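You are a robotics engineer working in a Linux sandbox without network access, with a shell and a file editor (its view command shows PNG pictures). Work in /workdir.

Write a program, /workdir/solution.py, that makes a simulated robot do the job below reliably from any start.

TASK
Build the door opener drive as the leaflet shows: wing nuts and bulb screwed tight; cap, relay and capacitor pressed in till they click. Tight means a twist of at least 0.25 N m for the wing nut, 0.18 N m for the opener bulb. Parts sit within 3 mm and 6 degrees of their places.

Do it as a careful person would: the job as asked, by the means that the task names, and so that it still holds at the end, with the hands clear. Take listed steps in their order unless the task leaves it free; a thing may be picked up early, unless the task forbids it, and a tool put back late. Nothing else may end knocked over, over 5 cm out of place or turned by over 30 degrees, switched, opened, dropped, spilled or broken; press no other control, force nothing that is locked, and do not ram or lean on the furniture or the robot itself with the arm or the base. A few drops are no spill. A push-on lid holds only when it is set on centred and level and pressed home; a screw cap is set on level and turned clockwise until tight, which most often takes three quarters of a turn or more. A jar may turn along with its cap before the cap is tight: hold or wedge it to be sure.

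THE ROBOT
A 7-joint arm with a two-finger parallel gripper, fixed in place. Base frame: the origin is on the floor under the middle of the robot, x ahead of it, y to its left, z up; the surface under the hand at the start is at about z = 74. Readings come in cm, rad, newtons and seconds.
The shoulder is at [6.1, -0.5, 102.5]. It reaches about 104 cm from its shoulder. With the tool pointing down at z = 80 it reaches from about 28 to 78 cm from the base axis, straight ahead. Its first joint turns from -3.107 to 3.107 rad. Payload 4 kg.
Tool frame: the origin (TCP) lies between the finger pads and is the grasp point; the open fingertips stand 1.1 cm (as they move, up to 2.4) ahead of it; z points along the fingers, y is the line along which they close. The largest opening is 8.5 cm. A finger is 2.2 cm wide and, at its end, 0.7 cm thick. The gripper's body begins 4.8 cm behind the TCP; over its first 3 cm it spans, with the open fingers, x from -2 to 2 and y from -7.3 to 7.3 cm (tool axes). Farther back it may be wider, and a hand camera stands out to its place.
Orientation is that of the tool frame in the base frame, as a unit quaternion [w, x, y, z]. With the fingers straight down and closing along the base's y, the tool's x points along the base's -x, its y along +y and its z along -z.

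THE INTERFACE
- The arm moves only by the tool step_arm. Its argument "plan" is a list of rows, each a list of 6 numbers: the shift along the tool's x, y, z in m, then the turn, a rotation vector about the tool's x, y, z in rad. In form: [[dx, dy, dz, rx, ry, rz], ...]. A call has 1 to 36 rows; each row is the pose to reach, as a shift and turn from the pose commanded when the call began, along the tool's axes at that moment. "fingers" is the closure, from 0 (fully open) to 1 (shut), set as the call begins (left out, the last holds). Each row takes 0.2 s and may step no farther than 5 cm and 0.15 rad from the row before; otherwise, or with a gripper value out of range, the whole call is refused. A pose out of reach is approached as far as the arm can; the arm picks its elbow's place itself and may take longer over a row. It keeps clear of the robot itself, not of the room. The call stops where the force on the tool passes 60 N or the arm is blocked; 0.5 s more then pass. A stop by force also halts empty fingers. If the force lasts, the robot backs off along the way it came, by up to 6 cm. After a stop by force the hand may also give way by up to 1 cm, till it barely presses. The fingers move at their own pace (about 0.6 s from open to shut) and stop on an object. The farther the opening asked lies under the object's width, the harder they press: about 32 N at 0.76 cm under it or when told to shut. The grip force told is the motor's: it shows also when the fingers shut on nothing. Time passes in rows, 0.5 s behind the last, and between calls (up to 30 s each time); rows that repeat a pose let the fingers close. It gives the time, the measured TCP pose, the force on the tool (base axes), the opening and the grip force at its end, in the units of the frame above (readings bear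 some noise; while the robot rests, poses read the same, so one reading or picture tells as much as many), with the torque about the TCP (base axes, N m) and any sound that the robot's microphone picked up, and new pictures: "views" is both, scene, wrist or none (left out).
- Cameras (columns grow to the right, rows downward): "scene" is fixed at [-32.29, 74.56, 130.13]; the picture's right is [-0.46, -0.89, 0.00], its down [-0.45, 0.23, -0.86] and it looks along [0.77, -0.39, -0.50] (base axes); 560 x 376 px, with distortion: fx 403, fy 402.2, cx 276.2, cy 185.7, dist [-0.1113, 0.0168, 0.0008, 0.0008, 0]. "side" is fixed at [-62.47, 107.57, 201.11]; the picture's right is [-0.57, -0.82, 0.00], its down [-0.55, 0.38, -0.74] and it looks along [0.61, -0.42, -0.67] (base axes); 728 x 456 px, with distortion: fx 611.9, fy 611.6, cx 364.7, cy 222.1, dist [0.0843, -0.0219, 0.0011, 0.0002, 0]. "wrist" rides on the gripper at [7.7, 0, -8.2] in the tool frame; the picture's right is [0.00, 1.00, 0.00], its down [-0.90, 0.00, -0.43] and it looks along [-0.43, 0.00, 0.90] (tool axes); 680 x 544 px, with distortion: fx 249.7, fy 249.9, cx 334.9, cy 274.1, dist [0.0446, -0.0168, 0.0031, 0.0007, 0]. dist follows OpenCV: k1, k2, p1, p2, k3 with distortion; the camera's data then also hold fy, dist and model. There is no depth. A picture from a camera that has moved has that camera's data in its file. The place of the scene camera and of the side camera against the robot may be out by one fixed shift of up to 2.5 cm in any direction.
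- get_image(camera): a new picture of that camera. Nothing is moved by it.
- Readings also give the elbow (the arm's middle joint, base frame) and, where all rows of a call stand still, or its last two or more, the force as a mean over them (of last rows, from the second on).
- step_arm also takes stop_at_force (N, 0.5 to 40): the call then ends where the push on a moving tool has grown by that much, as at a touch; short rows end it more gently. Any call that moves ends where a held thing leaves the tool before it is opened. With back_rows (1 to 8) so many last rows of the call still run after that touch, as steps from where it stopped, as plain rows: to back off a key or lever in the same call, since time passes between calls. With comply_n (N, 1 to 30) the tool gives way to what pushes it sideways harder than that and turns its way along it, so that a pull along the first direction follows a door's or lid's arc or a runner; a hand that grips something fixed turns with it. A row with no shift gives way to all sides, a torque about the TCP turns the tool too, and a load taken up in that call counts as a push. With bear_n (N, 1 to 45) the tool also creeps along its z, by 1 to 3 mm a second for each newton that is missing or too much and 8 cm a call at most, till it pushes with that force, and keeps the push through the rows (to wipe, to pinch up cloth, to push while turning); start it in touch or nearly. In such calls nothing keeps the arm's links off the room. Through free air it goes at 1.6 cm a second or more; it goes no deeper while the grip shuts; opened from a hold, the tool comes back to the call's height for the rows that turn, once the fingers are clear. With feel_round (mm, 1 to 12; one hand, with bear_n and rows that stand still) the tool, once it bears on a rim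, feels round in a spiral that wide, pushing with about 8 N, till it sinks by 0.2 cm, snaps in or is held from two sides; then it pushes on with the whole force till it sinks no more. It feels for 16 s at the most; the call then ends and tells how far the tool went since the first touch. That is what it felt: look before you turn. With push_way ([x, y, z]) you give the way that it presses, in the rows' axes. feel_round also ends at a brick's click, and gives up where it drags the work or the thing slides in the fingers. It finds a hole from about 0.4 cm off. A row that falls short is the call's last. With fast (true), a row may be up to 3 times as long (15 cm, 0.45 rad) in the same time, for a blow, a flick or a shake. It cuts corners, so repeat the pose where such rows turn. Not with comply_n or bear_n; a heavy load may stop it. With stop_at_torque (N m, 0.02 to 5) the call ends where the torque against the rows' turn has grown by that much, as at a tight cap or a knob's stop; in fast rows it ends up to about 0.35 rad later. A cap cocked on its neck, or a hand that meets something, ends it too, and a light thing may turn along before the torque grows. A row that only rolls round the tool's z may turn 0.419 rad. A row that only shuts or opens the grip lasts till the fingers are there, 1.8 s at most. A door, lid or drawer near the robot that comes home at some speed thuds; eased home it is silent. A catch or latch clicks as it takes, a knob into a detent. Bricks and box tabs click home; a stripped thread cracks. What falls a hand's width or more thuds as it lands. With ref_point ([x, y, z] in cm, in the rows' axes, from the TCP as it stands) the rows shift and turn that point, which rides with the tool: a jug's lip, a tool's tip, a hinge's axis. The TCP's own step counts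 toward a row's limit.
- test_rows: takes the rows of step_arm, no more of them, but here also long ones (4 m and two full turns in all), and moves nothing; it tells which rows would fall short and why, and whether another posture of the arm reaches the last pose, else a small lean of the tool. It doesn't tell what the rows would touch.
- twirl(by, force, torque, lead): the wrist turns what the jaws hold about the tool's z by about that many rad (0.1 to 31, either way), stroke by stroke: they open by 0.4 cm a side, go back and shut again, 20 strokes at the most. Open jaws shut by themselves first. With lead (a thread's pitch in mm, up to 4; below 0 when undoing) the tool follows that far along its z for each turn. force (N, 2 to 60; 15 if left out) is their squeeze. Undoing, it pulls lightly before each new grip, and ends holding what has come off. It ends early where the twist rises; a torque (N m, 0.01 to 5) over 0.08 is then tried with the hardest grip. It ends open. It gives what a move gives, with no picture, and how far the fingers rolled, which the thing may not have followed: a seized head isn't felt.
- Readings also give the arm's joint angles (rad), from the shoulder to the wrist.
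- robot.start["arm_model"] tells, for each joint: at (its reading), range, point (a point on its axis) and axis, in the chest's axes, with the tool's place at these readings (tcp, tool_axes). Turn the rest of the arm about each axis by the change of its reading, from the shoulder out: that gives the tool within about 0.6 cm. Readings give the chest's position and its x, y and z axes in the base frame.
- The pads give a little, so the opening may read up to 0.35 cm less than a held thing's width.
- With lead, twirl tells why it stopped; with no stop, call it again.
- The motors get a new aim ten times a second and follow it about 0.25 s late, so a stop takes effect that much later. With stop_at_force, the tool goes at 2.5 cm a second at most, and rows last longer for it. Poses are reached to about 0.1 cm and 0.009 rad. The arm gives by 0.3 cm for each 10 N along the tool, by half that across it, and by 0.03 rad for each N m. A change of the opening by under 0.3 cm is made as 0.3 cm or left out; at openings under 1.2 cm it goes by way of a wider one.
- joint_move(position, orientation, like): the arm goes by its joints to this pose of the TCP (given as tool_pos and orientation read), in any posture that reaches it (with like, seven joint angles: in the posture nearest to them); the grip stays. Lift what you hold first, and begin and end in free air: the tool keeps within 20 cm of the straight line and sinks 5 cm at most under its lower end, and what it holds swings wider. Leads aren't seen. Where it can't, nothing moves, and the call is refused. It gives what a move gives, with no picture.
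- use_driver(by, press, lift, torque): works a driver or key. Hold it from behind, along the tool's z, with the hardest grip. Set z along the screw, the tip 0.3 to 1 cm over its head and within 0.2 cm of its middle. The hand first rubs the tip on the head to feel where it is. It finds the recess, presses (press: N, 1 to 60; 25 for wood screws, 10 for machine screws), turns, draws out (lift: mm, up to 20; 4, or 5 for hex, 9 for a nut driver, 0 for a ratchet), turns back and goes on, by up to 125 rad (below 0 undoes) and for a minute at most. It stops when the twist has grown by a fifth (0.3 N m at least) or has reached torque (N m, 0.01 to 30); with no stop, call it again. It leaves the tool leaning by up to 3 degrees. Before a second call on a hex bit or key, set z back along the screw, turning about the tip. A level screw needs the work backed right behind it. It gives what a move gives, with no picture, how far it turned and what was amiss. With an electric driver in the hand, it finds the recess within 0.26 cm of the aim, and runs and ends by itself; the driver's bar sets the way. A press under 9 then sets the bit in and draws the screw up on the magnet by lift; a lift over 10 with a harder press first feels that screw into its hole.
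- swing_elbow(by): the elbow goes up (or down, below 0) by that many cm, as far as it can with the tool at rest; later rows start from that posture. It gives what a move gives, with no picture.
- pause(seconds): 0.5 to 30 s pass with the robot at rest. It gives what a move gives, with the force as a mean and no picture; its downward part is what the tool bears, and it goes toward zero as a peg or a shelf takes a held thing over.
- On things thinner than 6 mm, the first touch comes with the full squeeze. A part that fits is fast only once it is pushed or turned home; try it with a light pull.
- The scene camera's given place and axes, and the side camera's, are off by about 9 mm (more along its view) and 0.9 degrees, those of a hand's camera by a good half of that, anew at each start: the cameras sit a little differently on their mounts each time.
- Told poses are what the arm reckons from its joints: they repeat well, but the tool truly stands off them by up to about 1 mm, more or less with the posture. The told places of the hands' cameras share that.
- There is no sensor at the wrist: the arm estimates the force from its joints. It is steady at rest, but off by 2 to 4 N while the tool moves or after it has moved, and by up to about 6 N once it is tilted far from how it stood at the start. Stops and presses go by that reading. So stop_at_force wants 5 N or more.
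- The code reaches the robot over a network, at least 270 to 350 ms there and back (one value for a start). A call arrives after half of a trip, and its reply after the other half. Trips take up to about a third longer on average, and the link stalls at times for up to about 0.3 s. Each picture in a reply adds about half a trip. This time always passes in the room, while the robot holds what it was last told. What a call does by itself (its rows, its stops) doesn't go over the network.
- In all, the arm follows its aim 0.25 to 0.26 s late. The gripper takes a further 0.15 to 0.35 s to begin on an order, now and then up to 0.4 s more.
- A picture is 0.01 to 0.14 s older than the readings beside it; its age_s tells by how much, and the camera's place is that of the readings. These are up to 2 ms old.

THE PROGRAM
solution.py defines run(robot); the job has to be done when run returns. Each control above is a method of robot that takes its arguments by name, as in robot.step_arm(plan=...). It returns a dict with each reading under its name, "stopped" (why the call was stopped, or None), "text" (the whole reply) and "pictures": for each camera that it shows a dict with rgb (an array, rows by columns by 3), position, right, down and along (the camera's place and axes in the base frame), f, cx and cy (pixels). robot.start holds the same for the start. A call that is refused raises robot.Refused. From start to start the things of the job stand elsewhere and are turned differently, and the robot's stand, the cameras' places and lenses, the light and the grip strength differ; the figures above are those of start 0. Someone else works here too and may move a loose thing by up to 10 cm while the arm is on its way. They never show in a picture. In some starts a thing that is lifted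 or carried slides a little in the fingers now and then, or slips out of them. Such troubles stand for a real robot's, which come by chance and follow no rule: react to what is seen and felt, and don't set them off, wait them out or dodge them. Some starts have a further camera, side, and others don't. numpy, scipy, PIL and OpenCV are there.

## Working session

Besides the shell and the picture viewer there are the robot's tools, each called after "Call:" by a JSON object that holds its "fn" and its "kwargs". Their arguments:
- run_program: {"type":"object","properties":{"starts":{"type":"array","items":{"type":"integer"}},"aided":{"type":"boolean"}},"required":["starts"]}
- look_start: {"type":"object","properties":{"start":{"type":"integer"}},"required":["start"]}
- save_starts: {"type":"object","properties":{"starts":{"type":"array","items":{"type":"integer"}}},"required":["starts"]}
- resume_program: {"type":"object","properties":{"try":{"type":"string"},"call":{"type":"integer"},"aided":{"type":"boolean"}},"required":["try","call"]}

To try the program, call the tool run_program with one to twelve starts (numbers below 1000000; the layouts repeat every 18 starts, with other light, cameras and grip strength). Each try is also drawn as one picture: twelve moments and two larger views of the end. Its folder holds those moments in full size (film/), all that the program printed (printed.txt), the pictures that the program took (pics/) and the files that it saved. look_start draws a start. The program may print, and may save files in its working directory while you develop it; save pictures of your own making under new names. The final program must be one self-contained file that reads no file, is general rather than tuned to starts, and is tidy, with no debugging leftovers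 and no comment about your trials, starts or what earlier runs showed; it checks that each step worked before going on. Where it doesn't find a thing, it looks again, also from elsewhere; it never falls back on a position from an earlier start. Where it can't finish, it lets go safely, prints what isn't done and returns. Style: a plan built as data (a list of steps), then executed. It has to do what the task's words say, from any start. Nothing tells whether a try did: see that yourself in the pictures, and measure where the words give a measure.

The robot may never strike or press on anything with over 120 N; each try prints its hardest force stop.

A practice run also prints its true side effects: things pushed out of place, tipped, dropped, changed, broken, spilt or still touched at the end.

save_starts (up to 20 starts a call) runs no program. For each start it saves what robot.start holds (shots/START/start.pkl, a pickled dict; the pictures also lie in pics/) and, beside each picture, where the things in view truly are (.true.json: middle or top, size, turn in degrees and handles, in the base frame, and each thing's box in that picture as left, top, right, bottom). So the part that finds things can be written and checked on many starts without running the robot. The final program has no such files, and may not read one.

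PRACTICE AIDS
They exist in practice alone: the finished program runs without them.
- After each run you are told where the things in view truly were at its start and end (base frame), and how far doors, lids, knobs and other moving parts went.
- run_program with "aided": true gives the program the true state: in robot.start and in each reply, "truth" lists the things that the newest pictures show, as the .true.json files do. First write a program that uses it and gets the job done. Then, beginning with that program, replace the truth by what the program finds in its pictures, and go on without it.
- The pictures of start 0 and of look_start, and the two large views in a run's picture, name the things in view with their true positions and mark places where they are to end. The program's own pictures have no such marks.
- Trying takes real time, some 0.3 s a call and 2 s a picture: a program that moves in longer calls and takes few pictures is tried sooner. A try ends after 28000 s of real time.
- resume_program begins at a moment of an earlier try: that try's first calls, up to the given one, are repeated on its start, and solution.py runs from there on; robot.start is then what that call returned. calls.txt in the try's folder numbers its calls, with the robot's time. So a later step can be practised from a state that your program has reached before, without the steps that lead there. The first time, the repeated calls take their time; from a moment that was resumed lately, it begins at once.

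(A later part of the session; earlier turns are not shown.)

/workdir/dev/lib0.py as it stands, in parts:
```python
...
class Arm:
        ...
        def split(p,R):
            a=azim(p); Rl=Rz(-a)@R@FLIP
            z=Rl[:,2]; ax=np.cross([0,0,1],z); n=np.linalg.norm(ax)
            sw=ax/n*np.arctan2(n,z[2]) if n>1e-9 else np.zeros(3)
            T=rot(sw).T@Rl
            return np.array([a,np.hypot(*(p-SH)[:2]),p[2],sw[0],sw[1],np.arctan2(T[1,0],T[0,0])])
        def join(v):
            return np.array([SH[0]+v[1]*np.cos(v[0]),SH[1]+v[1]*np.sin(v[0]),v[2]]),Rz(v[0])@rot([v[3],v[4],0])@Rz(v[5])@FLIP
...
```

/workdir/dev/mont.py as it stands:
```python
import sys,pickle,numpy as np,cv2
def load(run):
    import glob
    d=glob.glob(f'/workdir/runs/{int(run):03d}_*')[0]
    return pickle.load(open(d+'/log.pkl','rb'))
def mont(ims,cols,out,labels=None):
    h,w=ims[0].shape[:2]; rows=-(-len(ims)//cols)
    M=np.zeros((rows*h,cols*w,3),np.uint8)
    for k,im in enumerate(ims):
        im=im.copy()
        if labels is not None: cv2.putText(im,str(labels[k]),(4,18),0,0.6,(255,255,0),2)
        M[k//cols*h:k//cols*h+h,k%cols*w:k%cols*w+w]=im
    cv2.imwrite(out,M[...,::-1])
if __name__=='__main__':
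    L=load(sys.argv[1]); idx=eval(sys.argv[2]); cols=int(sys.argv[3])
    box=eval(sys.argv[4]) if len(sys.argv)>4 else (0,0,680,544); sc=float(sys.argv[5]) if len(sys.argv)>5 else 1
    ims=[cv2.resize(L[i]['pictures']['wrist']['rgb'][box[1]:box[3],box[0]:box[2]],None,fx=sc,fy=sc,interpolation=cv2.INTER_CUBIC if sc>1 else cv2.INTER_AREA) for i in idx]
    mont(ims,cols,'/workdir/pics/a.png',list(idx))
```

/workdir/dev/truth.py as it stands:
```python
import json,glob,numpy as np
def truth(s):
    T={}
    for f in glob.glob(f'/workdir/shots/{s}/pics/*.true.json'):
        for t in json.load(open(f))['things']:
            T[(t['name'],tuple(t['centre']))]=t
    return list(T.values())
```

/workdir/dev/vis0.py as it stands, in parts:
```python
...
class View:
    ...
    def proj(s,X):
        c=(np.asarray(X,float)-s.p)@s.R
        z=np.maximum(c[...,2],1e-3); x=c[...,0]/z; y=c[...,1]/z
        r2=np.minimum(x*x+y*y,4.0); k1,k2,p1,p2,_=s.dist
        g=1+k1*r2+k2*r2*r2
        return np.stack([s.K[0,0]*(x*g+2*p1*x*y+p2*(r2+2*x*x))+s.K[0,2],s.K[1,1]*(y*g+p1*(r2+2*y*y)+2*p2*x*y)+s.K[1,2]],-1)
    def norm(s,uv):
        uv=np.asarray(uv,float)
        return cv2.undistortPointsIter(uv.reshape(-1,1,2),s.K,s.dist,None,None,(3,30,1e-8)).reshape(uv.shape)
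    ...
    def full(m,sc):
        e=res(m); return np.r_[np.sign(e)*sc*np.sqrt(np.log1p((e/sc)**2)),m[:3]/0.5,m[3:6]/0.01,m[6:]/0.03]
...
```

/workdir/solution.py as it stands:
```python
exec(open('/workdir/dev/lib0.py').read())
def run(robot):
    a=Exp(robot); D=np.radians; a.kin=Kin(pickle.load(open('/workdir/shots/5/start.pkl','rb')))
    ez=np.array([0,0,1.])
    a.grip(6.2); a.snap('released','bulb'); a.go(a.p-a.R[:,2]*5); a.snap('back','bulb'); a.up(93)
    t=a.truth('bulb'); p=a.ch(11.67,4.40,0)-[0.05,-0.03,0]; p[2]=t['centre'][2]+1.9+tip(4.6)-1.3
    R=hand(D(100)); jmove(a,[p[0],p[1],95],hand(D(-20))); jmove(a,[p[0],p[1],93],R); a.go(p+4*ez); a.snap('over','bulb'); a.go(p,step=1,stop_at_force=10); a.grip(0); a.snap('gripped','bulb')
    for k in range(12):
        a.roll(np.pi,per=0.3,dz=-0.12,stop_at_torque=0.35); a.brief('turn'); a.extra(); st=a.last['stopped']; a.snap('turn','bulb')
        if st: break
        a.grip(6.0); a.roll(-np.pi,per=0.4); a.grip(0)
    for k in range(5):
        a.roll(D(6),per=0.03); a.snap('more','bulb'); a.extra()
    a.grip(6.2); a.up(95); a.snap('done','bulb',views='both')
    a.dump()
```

View /workdir/pics/a.png

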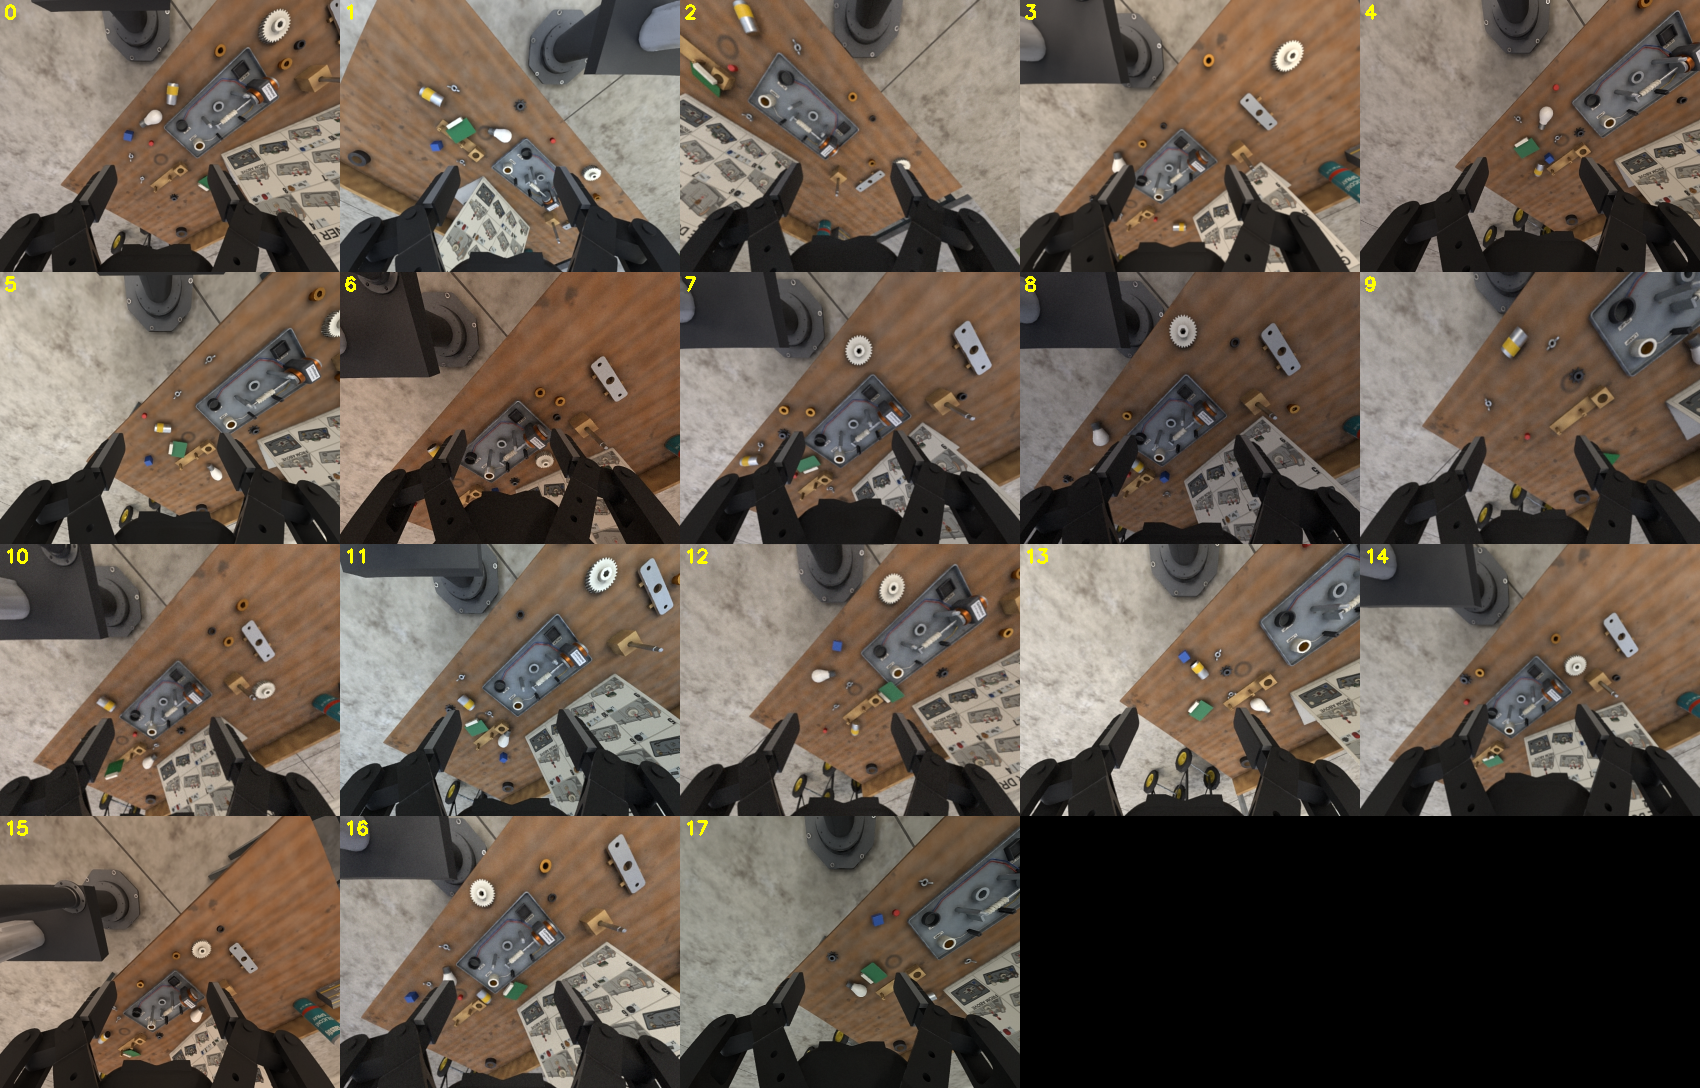

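```bash
cd /workdir; cat > src/a_geometry.py <<'E'
"""Builds the door opener drive in the order of its leaflet.

The wrist camera is calibrated on the chassis, and every thing is found by matching a model of its
shape and colours to the pictures. PLAN, at the end of the file, lists the steps; each one is
carried out, checked by sight and by feel, and tried again where the check fails.

Lengths are in cm, angles in rad, and poses are 4 x 4 matrices in the robot's base frame.
"""
import itertools
from dataclasses import dataclass, field, replace
from math import cos, pi, radians, sin

import cv2
import numpy as np
from numpy.linalg import inv, norm
from scipy.spatial.transform import Rotation

TABLE_HEIGHT = 74.0
UP = np.array([0.0, 0.0, 1.0])


class Setback(Exception):
    """A move or a check did not work out; the step may be tried again."""


# ---------------------------------------------------------------------------------------- geometry

def unit(vectors):
    return vectors / np.maximum(norm(vectors, axis=-1, keepdims=True), 1e-12)


def wrap(angle, period=2 * pi):
    return (angle + period / 2) % period - period / 2


def pose(at=(0, 0, 0), turn=(0, 0, 0)):
    """The pose with the given origin and rotation vector."""
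    result = np.eye(4)
    result[:3, :3] = cv2.Rodrigues(np.array(turn, float))[0]
    result[:3, 3] = at
    return result


def shift(x=0.0, y=0.0, z=0.0):
    return pose((x, y, z))


def about_x(angle):
    return pose(turn=(angle, 0, 0))


def about_y(angle):
    return pose(turn=(0, angle, 0))


def about_z(angle):
    return pose(turn=(0, 0, angle))


def frame(at, z_axis, y_hint):
    """The pose at a point whose z is given and whose y lies as near to the hint as it can."""
    z_axis = unit(np.array(z_axis, float))
    x_axis = unit(np.cross(y_hint, z_axis))
    result = np.eye(4)
    result[:3] = np.column_stack([x_axis, np.cross(z_axis, x_axis), z_axis, at])
    return result


def moved(place, points):
    return np.asarray(points, float) @ place[:3, :3].T + place[:3, 3]


def turn_of(place):
    return Rotation.from_matrix(place[:3, :3]).as_rotvec()


def yaw_of(place):
    return np.arctan2(place[1, 0], place[0, 0])


def tilt_of(place):
    return np.arccos(np.clip(place[2, 2], -1, 1))


def heading(angle):
    return np.array([cos(angle), sin(angle), 0.0])


def distance(one, other):
    return norm(one[:3, 3] - other[:3, 3])


def circle(count):
    return np.arange(count) * 2 * pi / count
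E
cat > /tmp/t.py <<'E'
import pickle,sys,time
sys.path.insert(0,'/workdir/dev')
exec(open('/workdir/src/a_geometry.py').read())
from vis0 import View
from truth import truth
def spot(views):
    cell=0.5; axis=np.arange(-95,95,cell); x,y=np.meshgrid(axis,axis); G=np.dstack([x,y,0*x+75])
    maps=[]
    for v,wrist in views:
        f=cv2.GaussianBlur(v.rgb.astype(np.float32),(0,0),1)+4
        w=np.log(f[...,0]/f[...,2]); ok=np.ones(w.shape,np.float32)
        if wrist: ok[320:]=0; ok[:460,250:420]=1
        uv=v.proj(G).astype(np.float32); c=(G-v.p)@v.R
        m=cv2.remap(ok,uv,None,cv2.INTER_NEAREST)*(c[...,2]>0.5*norm(c,axis=2))
        maps.append((cv2.remap(w,uv,None,cv2.INTER_LINEAR)*m,m.astype(np.float32)))
    best=[]
    k=np.arange(-22,22.1,cell); kx,ky=np.meshgrid(k,k)
    for yaw in np.arange(0,pi,radians(5)):
        u,vv=kx*cos(yaw)+ky*sin(yaw),-kx*sin(yaw)+ky*cos(yaw)
        d=np.maximum(abs(u)-16.5,abs(vv)-9.5)
        inner=((d<0)&(d>-5)).astype(np.float32); ring=((d>0)&(d<3)).astype(np.float32)
        inner/=inner.sum(); ring/=ring.sum(); S=0
        for w,m in maps:
            w=w.astype(np.float32)
            F=lambda a,k:cv2.filter2D(a,-1,k,borderType=cv2.BORDER_CONSTANT)
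            ni,nr=F(m,inner)+1e-3,F(m,ring)+1e-3
            mi,mr=F(w,inner)/ni,F(w,ring)/nr
            var=F(w*w,inner)/ni-mi*mi+F(w*w,ring)/nr-mr*mr
            S=S+(mr-mi)/np.sqrt(np.maximum(var,0)+0.01)*np.minimum(ni,nr)
        i=np.unravel_index(S.argmax(),S.shape); best.append((S[i],x[i],y[i],np.degrees(yaw)))
    return max(best)
for s in range(18):
    d=pickle.load(open(f'/workdir/shots/{s}/start.pkl','rb'))
    t=[t for t in truth(s) if 'chassis' in t['name']][0]
    V={k:View(p,np.zeros(6)) for k,p in d['pictures'].items()}
    t0=time.time()
    r=[spot([(V[k],k=='wrist') for k in ks]) for ks in (['wrist'],['scene'],['wrist','scene'])]
    print(s,t['centre'][:2],t['yaw']%180,[np.round([a[0],a[1]-t['centre'][0],a[2]-t['centre'][1],a[3]],1).tolist() for a in r],round(time.time()-t0,1))
E
python3 /tmp/t.py
```

```text
0 [44.5, 37.5] 135.0 [[1.5, 0.0, -0.5, 135.0], [1.6, 1.0, 2.0, 135.0], [2.2, 1.0, 2.0, 135.0]] 3.8Traceback (most recent call last):
  File "/tmp/t.py", line 34, in <module>
    t=[t for t in truth(s) if 'chassis' in t['name']][0]
      ~~~~~~~~~~~~~~~~~~~~~~~~~~~~~~~~~~~~~~~~~~~~~~~^^^
IndexError: list index out of range
```

```bash
cd /workdir; python3 - <<'E'
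import sys; sys.path.insert(0,'dev')
from truth import truth
for s in range(18): print(s,len(truth(s)),[t['centre'] for t in truth(s) if 'chassis' in t['name']])
print([t['name'] for t in truth(0)])
E
sed -i "s/    t=\[t for t in truth(s) if 'chassis' in t\['name'\]\]\[0\]/    t=([t for t in truth(s) if 'chassis' in t['name']]+[dict(centre=[0,0],yaw=0)])[0]/" /tmp/t.py; python3 /tmp/t.py
```

```text
0 15 [[44.5, 37.5, 78.6]]
1 14 []
2 15 [[48.1, -26.9, 78.6]]
3 15 [[48.1, 34.0, 78.6]]
4 14 []
5 14 []
6 15 [[41.0, 41.0, 78.6]]
7 15 [[41.0, 41.0, 78.6]]
8 16 [[41.0, 33.9, 78.6]]
9 14 []
10 15 [[41.0, 41.0, 78.6]]
11 15 [[44.5, 37.5, 78.6]]
12 15 [[41.0, 34.0, 78.6]]
13 14 []
14 15 [[48.1, 33.9, 78.6]]
15 14 []
16 16 [[37.5, 37.5, 78.6]]
17 14 []
['flanged bearing', 'flanged bearing', 'drive shaft', 'nylon gear', 'shaft spacer', 'bearing bridge', 'chain sprocket', 'control board', 'wing nut', 'wing nut', 'shaft cap', 'motor capacitor', 'motor relay', 'opener bulb', 'opener chassis']
0 [44.5, 37.5] 135.0 [[1.5, 0.0, -0.5, 135.0], [1.6, 1.0, 2.0, 135.0], [2.2, 1.0, 2.0, 135.0]] 3.5
1 [0, 0] 0 [[1.3, 55.0, -28.0, 45.0], [2.1, 56.5, -24.0, 45.0], [2.4, 56.5, -24.0, 45.0]] 3.6
2 [48.1, -26.9] 45.0 [[1.8, 0.4, 0.4, 45.0], [1.3, -1.1, -2.1, 45.0], [2.5, 0.4, 0.4, 45.0]] 3.4
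3 [48.1, 34.0] 135.0 [[1.3, -0.1, -0.5, 135.0], [1.4, 0.4, 2.0, 135.0], [2.1, -0.1, 0.5, 135.0]] 3.4
4 [0, 0] 0 [[1.2, 40.0, 42.0, 135.0], [1.6, 41.5, 41.5, 135.0], [2.6, 41.0, 41.5, 135.0]] 3.5
5 [0, 0] 0 [[1.0, 47.5, 34.5, 135.0], [1.9, 49.5, 31.5, 135.0], [2.6, 50.0, 31.5, 135.0]] 3.4
6 [41.0, 41.0] 135.0 [[1.1, -1.0, 0.0, 135.0], [1.2, -1.5, 3.0, 135.0], [1.8, -2.0, 2.0, 135.0]] 3.5
7 [41.0, 41.0] 135.0 [[1.5, -0.5, 0.0, 135.0], [1.3, -3.0, 2.5, 135.0], [2.3, -0.5, 0.0, 135.0]] 3.5
8 [41.0, 33.9] 135.0 [[1.1, 0.0, 0.1, 135.0], [1.6, -2.0, 1.1, 135.0], [2.5, -2.0, 1.6, 135.0]] 3.5
9 [0, 0] 0 [[0.6, 54.5, 66.0, 135.0], [1.0, 37.5, 41.0, 140.0], [1.4, 37.0, 41.0, 135.0]] 3.5
10 [41.0, 41.0] 135.0 [[1.2, 1.5, -0.5, 135.0], [2.0, -1.0, -3.0, 135.0], [2.5, -1.0, -3.0, 135.0]] 3.6
11 [44.5, 37.5] 135.0 [[1.4, 0.0, 0.0, 135.0], [1.0, -1.0, -2.5, 135.0], [2.1, 0.0, -0.5, 135.0]] 3.6
12 [41.0, 34.0] 135.0 [[1.1, 0.5, 0.0, 135.0], [1.2, -0.5, -7.5, 135.0], [1.3, -0.5, -7.5, 135.0]] 3.6
13 [0, 0] 0 [[0.8, 34.0, 41.0, 135.0], [1.3, 32.0, 42.5, 135.0], [1.8, 32.5, 42.5, 135.0]] 3.6
14 [48.1, 33.9] 135.0 [[1.5, 0.4, 0.1, 135.0], [1.4, -0.6, -0.4, 135.0], [2.7, -0.1, 0.1, 135.0]] 3.6
15 [0, 0] 0 [[1.2, 38.0, 43.0, 135.0], [2.0, 39.5, 42.5, 135.0], [3.0, 39.5, 42.5, 135.0]] 3.5
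16 [37.5, 37.5] 135.0 [[1.2, 0.0, -0.5, 135.0], [1.2, -3.5, 6.0, 135.0], [2.0, 0.5, 0.0, 135.0]] 3.6
17 [0, 0] 0 [[1.2, 40.5, 40.5, 135.0], [1.1, 39.0, 41.5, 135.0], [2.1, 40.5, 40.5, 135.0]] 3.5
```

```bash
cd /workdir; ls runs; for r in 006 008 010 011 012; do echo $r; grep -h "^\[" runs/${r}_*/printed.txt | cut -c1-24 | tr '\n' ';'; echo; done
```

```text
002_start8
003_start8
004_start5
005_start5
006_start5
007_start5
008_start5
009_start5
010_start5
011_start5
012_start5
013_start5
014_start5
015_start5
016_start5
017_start5
018_start5
019_start5
020_start5
021_start5
022_start5
023_start5
006
[0] before t 254.7 p [43;[1] gripped t 260.3 p [4;[2] lifted t 262.6 p [43;[3] above t 271.0 p [45.;[4] stuck t 279.5 p [45.;[5] seated t 287.8 p [45;[6] released t 292.9 p [;[7] before t 300.2 p [48;[8] gripped t 305.6 p [4;[9] lifted t 307.9 p [48;[10] above t 316.5 p [49;[11] seated t 319.4 p [4;[12] tw t 329.6 p [49.52;[13] tw t 376.1 p [49.62;[14] released t 381.0 p ;[15] before t 387.5 p [3;[16] gripped t 393.0 p [;[17] lifted t 395.3 p [3;[18] above t 401.9 p [40;[19] seated t 417.9 p [4;[20] turned t 420.2 p [4;[21] turned t 422.3 p [4;
008
[0] seat t 322.7 p [49.7;[1] turned t 327.8 p [49;[2] turned t 342.4 p [49;[3] turned t 356.9 p [49;[4] turned t 371.4 p [49;[5] turned t 386.1 p [49;[6] turned t 400.6 p [49;[7] turned t 416.0 p [49;[8] turned t 433.3 p [49;[9] turned t 446.9 p [49;[10] more t 450.8 p [49.;[11] more t 454.7 p [49.;[12] more t 458.5 p [49.;[13] more t 462.4 p [49.;[14] more t 466.2 p [49.;[15] more t 470.1 p [49.;[16] open t 473.2 p [49.;
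010
[0] before t 526.1 p [37;[1] gripped t 531.0 p [3;[2] lifted t 533.3 p [37;[3] above t 548.2 p [41.;[4] seated t 551.8 p [41;[5] tight t 639.6 p [41.;[6] open t 646.2 p [41.4;[7] before t 655.1 p [63;[8] gripped t 660.0 p [6;[9] lifted t 662.2 p [63;[10] above t 670.4 p [45;[11] seated t 677.7 p [4;[12] released t 681.8 p ;[13] before t 688.1 p [5;[14] gripped t 693.2 p [;[15] lifted t 695.5 p [5;[16] above t 703.2 p [45;[17] seated t 706.3 p [4;[18] pressed t 711.2 p [;[19] done t 715.4 p [45.;[20] before t 721.0 p [7;[21] gripped t 726.6 p [;[22] lifted t 728.9 p [7;[23] above t 739.0 p [35;[24] low t 742.9 p [35.3;[25] pressed t 748.0 p [;[26] done t 752.0 p [35.;[27] before t 758.7 p [6;[28] gripped t 764.1 p [;[29] lifted t 766.4 p [6;[[-0.32  0.91  0.27];[30] above t 782.2 p [52;[31] low t 785.5 p [52.7;[32] pressed t 790.4 p [;[33] done t 794.5 p [53.;
011
[0] before t 801.0 p [52;[1] gripped t 806.4 p [5;[2] pressed t 811.3 p [5;[3] done t 815.9 p [52.4;[4] before t 827.0 p [72;[5] gripped t 832.4 p [7;[6] lifted t 834.7 p [72;[7] down t 844.6 p [58.7;[8] staged t 848.7 p [58;
012
[-0.51407965  1.25780406;[0] before t 860.5 p [57;[1] at t 864.2 p [58.63,;[2] gripped t 867.2 p [5;[3] lifted t 869.7 p [58;[[ 0.65  0.71 -0.28];[4] high t 881.5 p [48.4;[5] above t 885.7 p [51.;
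```

```bash
cd /workdir; python3 - <<'E'
import sys; sys.path.insert(0,'dev')
from mont import *
items=[(5,i) for i in range(7,40)]
L5=load(5); print(len(L5))
import re
print(''.join(l[:22]+';' for l in open('runs/005_start5/printed.txt') if l.startswith('[')))
sel=[(6,2),(6,3),(6,10),(6,17),(6,18),(10,9),(10,10),(10,16),(10,22),(10,23),(10,30),(12,5)]
ims=[cv2.resize(load(r)[i]['pictures']['wrist']['rgb'][190:500,170:510],None,fx=1.2,fy=1.2,interpolation=cv2.INTER_CUBIC) for r,i in sel]
mont(ims,4,'pics/a.png',[f'{r}/{i}' for r,i in sel])
E
```

```text
44
[7] before t 19.9 p [2;[8] gripped t 25.5 p [;[9] lifted t 27.8 p [2;[10] above t 35.8 p [4;[11] stuck t 40.1 p [4;[12] felt t 49.3 p [45;[13] seated t 52.2 p [;[14] released t 61.2 p;[15] before t 67.9 p [;[16] gripped t 73.3 p ;[17] lifted t 75.6 p [;[18] out t 78.2 p [37.;[19] above t 84.2 p [4;[20] seated t 90.1 p [;[21] released t 94.9 p;[22] before t 101.2 p ;[23] gripped t 106.7 p;[24] lifted t 109.0 p ;[25] above t 117.6 p [;[26] seated t 132.8 p ;[27] released t 137.3 ;[28] before t 146.3 p ;[29] gripped t 151.8 p;[30] lifted t 154.1 p ;[31] above t 162.2 p [;[32] stuck t 174.7 p [;[33] felt t 193.2 p [4;[34] seated t 196.1 p ;[35] released t 200.8 ;[36] before t 208.0 p ;[37] gripped t 213.8 p;[38] lifted t 216.1 p ;[39] above t 224.7 p [;[40] stuck t 232.2 p [;[41] felt t 238.5 p [4;[42] seated t 241.3 p ;[43] released t 246.5 ;
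```

View /workdir/pics/a.png

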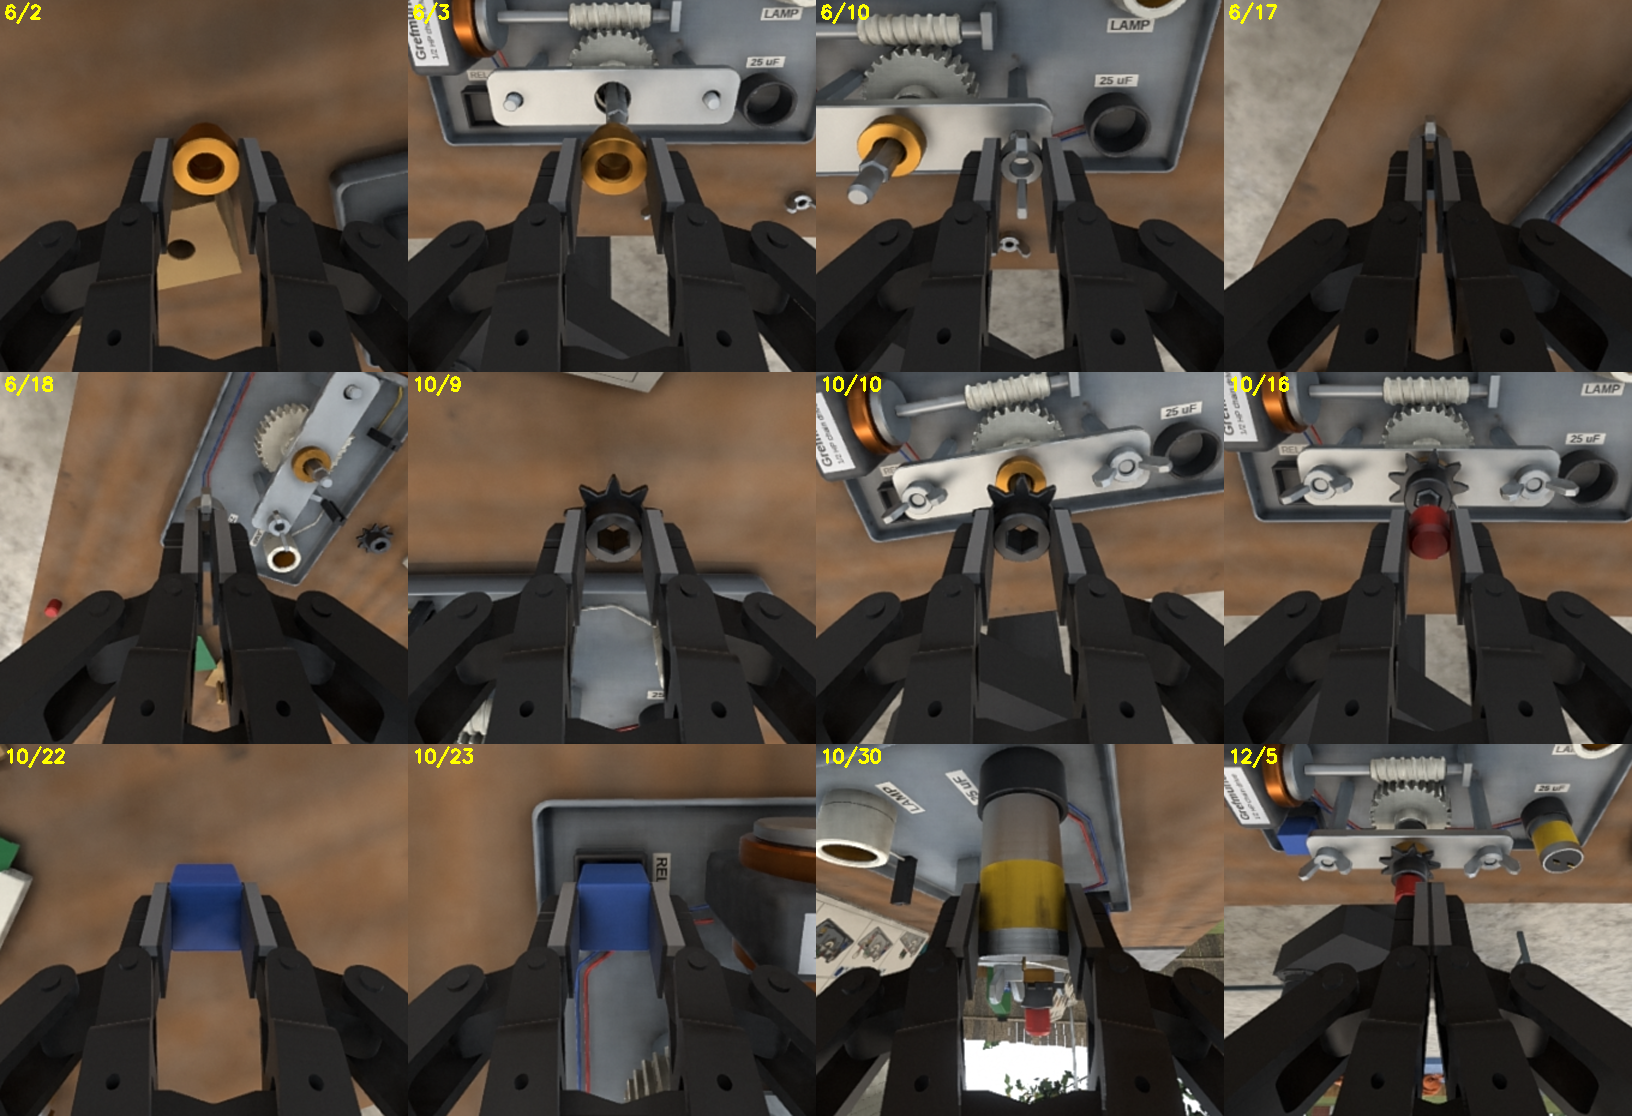

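```bash
cd /workdir; python3 - <<'E'
import pickle,numpy as np
for s in range(0,18,3):
    d=pickle.load(open(f'shots/{s}/start.pkl','rb')); print(d['chest position'],d['chest axes'][0],d['arm_model']['point'][1],d['pictures']['wrist']['dist'],d['pictures']['wrist']['fy'])
print(d['arm_model'])
E
cat > src/b_hand.py <<'E'


# ------------------------------------------------------------------------- the arm's and hand's build

SHOULDER = np.array([6.0, 0.0, 102.5])
UPPER_ARM, FOREARM, HAND_LENGTH = 42.08, 31.43, 30.95
LOWEST_JOINTS = np.array([-2.6, -2.15, -3.0, 0.3, -3.0, -2.0, -3.0])
HIGHEST_JOINTS = np.array([1.7, 2.15, 3.0, 2.48, 3.0, 2.0, 3.0])
SWIVELS = np.array([0.0, -0.4, 0.4, -0.8, 0.8, -1.2, 1.2])
FULL_OPENING = 8.5


def spins(axis, angles):
    """Rotation matrices about the y (1) or z (2) axis, one for each angle."""
    first, second = (axis + 1) % 3, (axis + 2) % 3
    result = np.zeros((len(angles), 3, 3))
    result[:, axis, axis] = 1
    result[:, first, first] = result[:, second, second] = np.cos(angles)
    result[:, second, first] = np.sin(angles)
    result[:, first, second] = -np.sin(angles)
    return result


def tool_poses(joints):
    """The tool's pose for each row of joint angles."""
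    q = np.atleast_2d(joints).T
    upper = spins(2, q[0]) @ spins(1, q[1])
    fore = upper @ spins(2, -q[2]) @ spins(1, q[3])
    hand = fore @ spins(2, -q[4]) @ spins(1, q[5]) @ spins(2, pi - q[6])
    result = np.tile(np.eye(4), (len(hand), 1, 1))
    result[:, :3, :3] = hand
    result[:, :3, 3] = (SHOULDER + UPPER_ARM * upper[:, :, 2] + FOREARM * fore[:, :, 2]
                        + HAND_LENGTH * hand[:, :, 2])
    return result


def wrist_of(tool):
    return tool[:3, 3] - HAND_LENGTH * tool[:3, 2] - SHOULDER


def postures(tool, swivels=SWIVELS):
    """The sets of joint angles that reach a pose: several elbow swivels, both wrist flips."""
    wrist = wrist_of(tool)
    bend = (wrist @ wrist - UPPER_ARM ** 2 - FOREARM ** 2) / (2 * UPPER_ARM * FOREARM)
    if abs(bend) > 1:
        return np.zeros((0, 7))
    q3 = np.array(swivels, float)
    q4 = np.full_like(q3, np.arccos(bend))
    ahead, aside = FOREARM * np.sin(q4) * np.cos(q3), -FOREARM * np.sin(q4) * np.sin(q3)
    along = UPPER_ARM + FOREARM * bend
    span = np.hypot(ahead, along)
    dip = np.arccos(np.clip(wrist[2] / span, -1, 1))
    q2 = dip - np.arctan2(ahead, along)
    q1 = np.arctan2(wrist[1], wrist[0]) - np.arctan2(aside, span * np.sin(dip))
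    fore = spins(2, q1) @ spins(1, q2) @ spins(2, -q3) @ spins(1, q4)
    rest = fore.transpose(0, 2, 1) @ tool[:3, :3]
    q5 = -np.arctan2(rest[:, 1, 2], rest[:, 0, 2])
    q6 = np.arccos(np.clip(rest[:, 2, 2], -1, 1))
    q7 = pi - np.arctan2(rest[:, 2, 1], -rest[:, 2, 0])
    found = wrap(np.vstack([np.column_stack([q1, q2, q3, q4, q5, q6, q7]),
                            np.column_stack([q1, q2, q3, q4, q5 + pi, -q6, q7 + pi])]))
    return found[((found > LOWEST_JOINTS) & (found < HIGHEST_JOINTS)).all(axis=1)]


def strain(joints):
    """How awkward each posture is: elbow swung out, wrist flipped or straight, joints near their ends."""
    q = np.atleast_2d(joints)
    spare = np.minimum(q - LOWEST_JOINTS, HIGHEST_JOINTS - q)
    return (0.8 * abs(q[:, 2]) + 0.3 * abs(q[:, 4]) + 4 * np.maximum(0.3 - spare, 0).sum(axis=1)
            + 3 * np.maximum(0.35 - abs(q[:, 5]), 0))


def within_reach(tool, reach=70.5):
    """The pose, drawn in level toward the shoulder if the arm would not reach it."""
    wrist = wrist_of(tool)
    allowed = np.sqrt(max(reach ** 2 - wrist[2] ** 2, 0))
    return shift(*-unit(wrist[:2]) * max(norm(wrist[:2]) - allowed, 0)) @ tool


def fingertip(opening):
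    """How far the fingertips stand ahead of the TCP."""
    return np.sqrt(5.6 ** 2 - (opening / 2 - 0.6) ** 2) - 3.147


def hand_boxes(opening):
    """Boxes (low corner, high corner) round the hand in the tool frame; the first six are fingers."""
    tip, half = fingertip(opening), opening / 2
    boxes = []
    for wide, thick, back, front in ((1.1, 0.75, 2.0, 0.0), (1.1, 1.45, 4.0, 2.0), (1.6, 3.1, 5.9, 4.0)):
        boxes.append([(-wide, half, tip - back), (wide, half + thick, tip - front)])
        boxes.append([(-wide, -half - thick, tip - back), (wide, -half, tip - front)])
    links = max(6.4, half + 3.1)
    boxes += [[(-2.0, -links, -9.5), (2.0, links, tip - 5.9)],
              [(-5.4, -3.3, -35.0), (5.4, 3.3, -8.0)], [(-3.3, -5.4, -35.0), (3.3, 5.4, -8.0)],
              [(5.0, -2.5, -12.0), (10.2, 2.5, -6.6)], [(0.0, -4.7, -21.0), (8.5, 4.7, -14.0)]]
    return np.array(boxes)


def corners(boxes):
    picks = np.array(list(itertools.product((0, 1), repeat=3)))
    return boxes[:, picks, np.arange(3)]


def box_gaps(boxes, points):
    """For each box, its distance from the nearest point; below zero where a point is inside."""
    if not len(points):
        return np.full(len(boxes), np.inf)
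    beyond = abs(points.T[None] - boxes.mean(axis=1)[:, :, None]) - np.diff(boxes, axis=1)[:, 0, :, None] / 2
    outside = np.sqrt((np.maximum(beyond, 0) ** 2).sum(axis=1))
    return (outside + np.minimum(beyond.max(axis=1), 0)).min(axis=1)
E
cat > src/f_arm.py <<'E'


# ------------------------------------------------------------------------------------------ moving

class Arm:
    """Sends moves and keeps the latest reading. Moves are reckoned from the measured pose."""

    def __init__(self, robot):
        self.robot = robot
        self.note(robot.start)

    def note(self, reading):
        w, x, y, z = reading["orientation"]
        self.reading = reading
        self.tool = pose(reading["tool_pos"], Rotation.from_quat([x, y, z, w]).as_rotvec())
        self.joints = np.array(reading["joint angles"])
        self.opening = min(reading["width"], FULL_OPENING)
        self.stopped = reading.get("stopped")

    def rows(self, poses, **options):
        """Follows the poses; returns True if a stop ended the move."""
        for first in range(0, len(poses), 36):
            start = poses[first - 1] if first else self.tool
            steps = [inv(start) @ place for place in poses[first:first + 36]]
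            plan = [[*map(float, step[:3, 3] / 100), *map(float, turn_of(step))] for step in steps]
            self.note(self.robot.step_arm(plan=plan, **options))
            if self.stopped:
                return True
        return False

    def line(self, goal, step=3.0, turn=0.1, **options):
        """Goes straight to a pose, in rows of at most the given length and turn."""
        change = inv(self.tool) @ goal
        offset, spin = change[:3, 3], turn_of(change)
        count = int(max(norm(offset) / step, norm(spin) / turn)) + 1
        return self.rows([self.tool @ pose(offset * k / count, spin * k / count)
                          for k in range(1, count + 1)], **options)

    def jaws(self, opening):
        self.rows([self.tool], fingers=float(np.clip(1 - opening / FULL_OPENING, 0, 1)))

    def swing(self, joints, splits=3):
        """Goes along the straight line in joint space, in shorter hops where a long one is refused."""
        goal = tool_poses(joints)[0]
        x, y, z, w = Rotation.from_matrix(goal[:3, :3]).as_quat().tolist()
        try:
            self.note(self.robot.joint_move(position=goal[:3, 3].tolist(), orientation=[w, x, y, z],
                                            like=joints.tolist()))
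        except self.robot.Refused as refusal:
            if splits:
                self.swing((self.joints + joints) / 2, splits - 1)
                self.swing(joints, splits - 1)
            elif distance(self.tool, goal) < 12 and norm(turn_of(inv(self.tool) @ goal)) < 0.8:
                self.line(goal)
            else:
                raise Setback("the arm cannot get there") from refusal
        if self.stopped:
            raise Setback(f"the arm was stopped on its way: {self.stopped}")
E
cat > dev/rec.py <<'E'
import pickle,time
class Rec:
    """wraps the robot: keeps every reading that has a picture"""
    def __init__(s,robot):
        s.r=robot; s.start=robot.start; s.Refused=robot.Refused; s.log=[robot.start]; s.n=0; s.t=0
    def __getattr__(s,name):
        f=getattr(s.r,name)
        def call(**kw):
            t=time.time()
            try: out=f(**kw)
            except s.Refused as e:
                print('      REFUSED',name,str(e)[:160]); raise
            s.t+=time.time()-t; s.n+=1
            if out.get('pictures'): s.log.append(out)
            return out
        return call
    def dump(s): pickle.dump(s.log,open('log.pkl','wb'))
E
cat > dev/collect.py <<'E'
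for f in ('src/a_geometry','src/b_hand','src/f_arm','dev/rec'): exec(open(f'/workdir/{f}.py').read())
CH={0:(44.5,37.5),1:(55,-27),2:(48.1,-26.9),3:(48.1,34),4:(41,41),5:(48.1,34),6:(41,41),7:(41,41),8:(41,34),9:(37.5,41),10:(41,41),11:(44.5,37.5),12:(41,34),13:(34,41),14:(48.1,34),15:(37.5,44),16:(37.5,37.5),17:(41,41)}
def run(robot):
    import os
    s=int(os.getcwd().split('start')[-1])%18
    robot=Rec(robot); a=Arm(robot)
    C=pose((*CH[s],74),(0,0,radians(-135 if s in (1,2) else -45))); yaw=yaw_of(C)
    p=robot.start['pictures']['wrist']; cam=frame(p['position'],p['along'],p['down']); M=inv(a.tool)@cam
    def look(target,eye,sides):
        target,eye=moved(C,target),moved(C,eye)
        for k in range(20):
            opts=[]
            for side in sides:
                T=frame(eye,target-eye,-heading(yaw+radians(side)))@about_x(-0.35)@inv(M)
                if norm(wrist_of(T))<70.5:
                    for q in postures(T): opts.append((strain(q)[0]+0.15*abs(q-a.joints).sum(),q))
            if opts: break
            eye[:2]-=2*unit((eye-SHOULDER)[:2])
        q=min(opts,key=lambda o:o[0])[1]
        P=tool_poses(a.joints+(q-a.joints)*np.linspace(0,1,20)[:,None])
        a.swing(q); a.note(robot.get_image(camera='wrist'))
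        print(len(robot.log)-1,k,a.reading['clock'],'minz',P[:,2,3].min().round(1),a.tool[:3,3],q.round(2),(a.joints-q).round(2),(a.tool[:3,3]-tool_poses(q)[0][:3,3]).round(2))
    look((0,-3,0),(0,-3,40),(-90,90))
    look((30,-10,0),(26,-12,36),(-90,90))
    look((34,6,0),(34,4,36),(-90,90))
    look((0,0,0),(10,-2,27),(0,))
    look((0,0,0),(0,3,27),(90,))
    look((0,0,0),(-10,-2,27),(180,))
    look((0,0,0),(0,-14,25),(-90,))
    look((-26,-10,0),(-22,-12,36),(-90,90))
    look((-32,6,0),(-32,4,36),(-90,90))
    robot.dump(); print(robot.n,robot.t)
E
echo "exec(open('/workdir/dev/collect.py').read())" > solution.py
python3 - <<'E'
import pickle
for f in ('src/a_geometry','src/b_hand'): exec(open(f'/workdir/{f}.py').read())
for s in range(0,18,3):
    d=pickle.load(open(f'/workdir/shots/{s}/start.pkl','rb')); T=tool_poses(d['joint angles'])[0]; print((T[:3,3]-d['tool_pos']).round(2), abs(tool_poses(postures(T))-T).max(), len(postures(T)))
E
```

```text
[-0.0, 0.0, 102.49] [1.0, 0.0004, 0.0] [6.05, -0.54, 0.0] [ 0.0446 -0.0168  0.0031  0.0007  0.    ] 249.9
[0.01, -0.01, 102.49] [1.0, 0.0004, 0.0] [6.5, -0.21, 0.0] [ 0.0446 -0.0168  0.0031  0.0007  0.    ] 249.9
[-0.0, 0.01, 102.47] [1.0, 0.0004, 0.0] [6.51, -0.16, 0.0] [ 0.0446 -0.0168  0.0031  0.0007  0.    ] 249.9
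[-0.03, 0.01, 102.48] [1.0, 0.0004, 0.0] [5.97, -0.54, 0.0] [ 0.0446 -0.0168  0.0031  0.0007  0.    ] 249.9
[-0.01, 0.01, 102.47] [1.0, 0.0004, 0.0] [5.85, -0.52, 0.0] [ 0.0446 -0.0168  0.0031  0.0007  0.    ] 249.9
[0.01, -0.0, 102.47] [1.0, 0.0, 0.0] [6.53, 0.05, 0.0] [ 0.0446 -0.0168  0.0031  0.0007  0.    ] 249.9
{'at': [1.67028, 0.35395, -0.01431, 1.31912, 0.00524, 1.46992, 1.45613], 'range': [[-3.05433, 3.05433], [-2.19911, 2.19911], [-3.05433, 3.05433], [0.03491, 2.53073], [-3.05433, 3.05433], [-2.04204, 2.04204], [-3.05433, 3.05433]], 'point': [[6.0, 0.0, -12.84], [6.53, 0.05, 0.0], [6.45, 7.37, 19.73], [5.09, 14.56, 39.47], [2.11, 35.09, 37.35], [0.9, 45.56, 36.27], [0.89, 45.53, 19.52]], 'axis': [[0.0, 0.0, 1.0], [-0.9951, -0.0993, 0.0], [0.0344, -0.3449, -0.938], [-0.9936, -0.1126, 0.0049], [0.1125, -0.9884, 0.102], [-0.9936, -0.1131, -0.0003], [-0.0004, 0.0013, 1.0]], 'slides': [False, False, False, False, False, False, False], 'tcp': [0.9, 45.51, 5.32], 'tool_axes': [[-1.0, 0.0013, -0.0004], [0.0013, 1.0, -0.0013], [0.0004, -0.0013, -1.0]]}
[ 0.73  0.13 -0.11] 2.842170943040401e-14 10
[ 0.08 -0.04  0.01] 2.842170943040401e-14 7
[ 0.16  0.03 -0.02] 3.907985046680551e-14 9
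[ 0.45 -0.1  -0.17] 2.842170943040401e-14 12
[ 0.91  0.02 -0.22] 2.842170943040401e-14 9
[0.14 0.03 0.02] 2.842170943040401e-14 7
```

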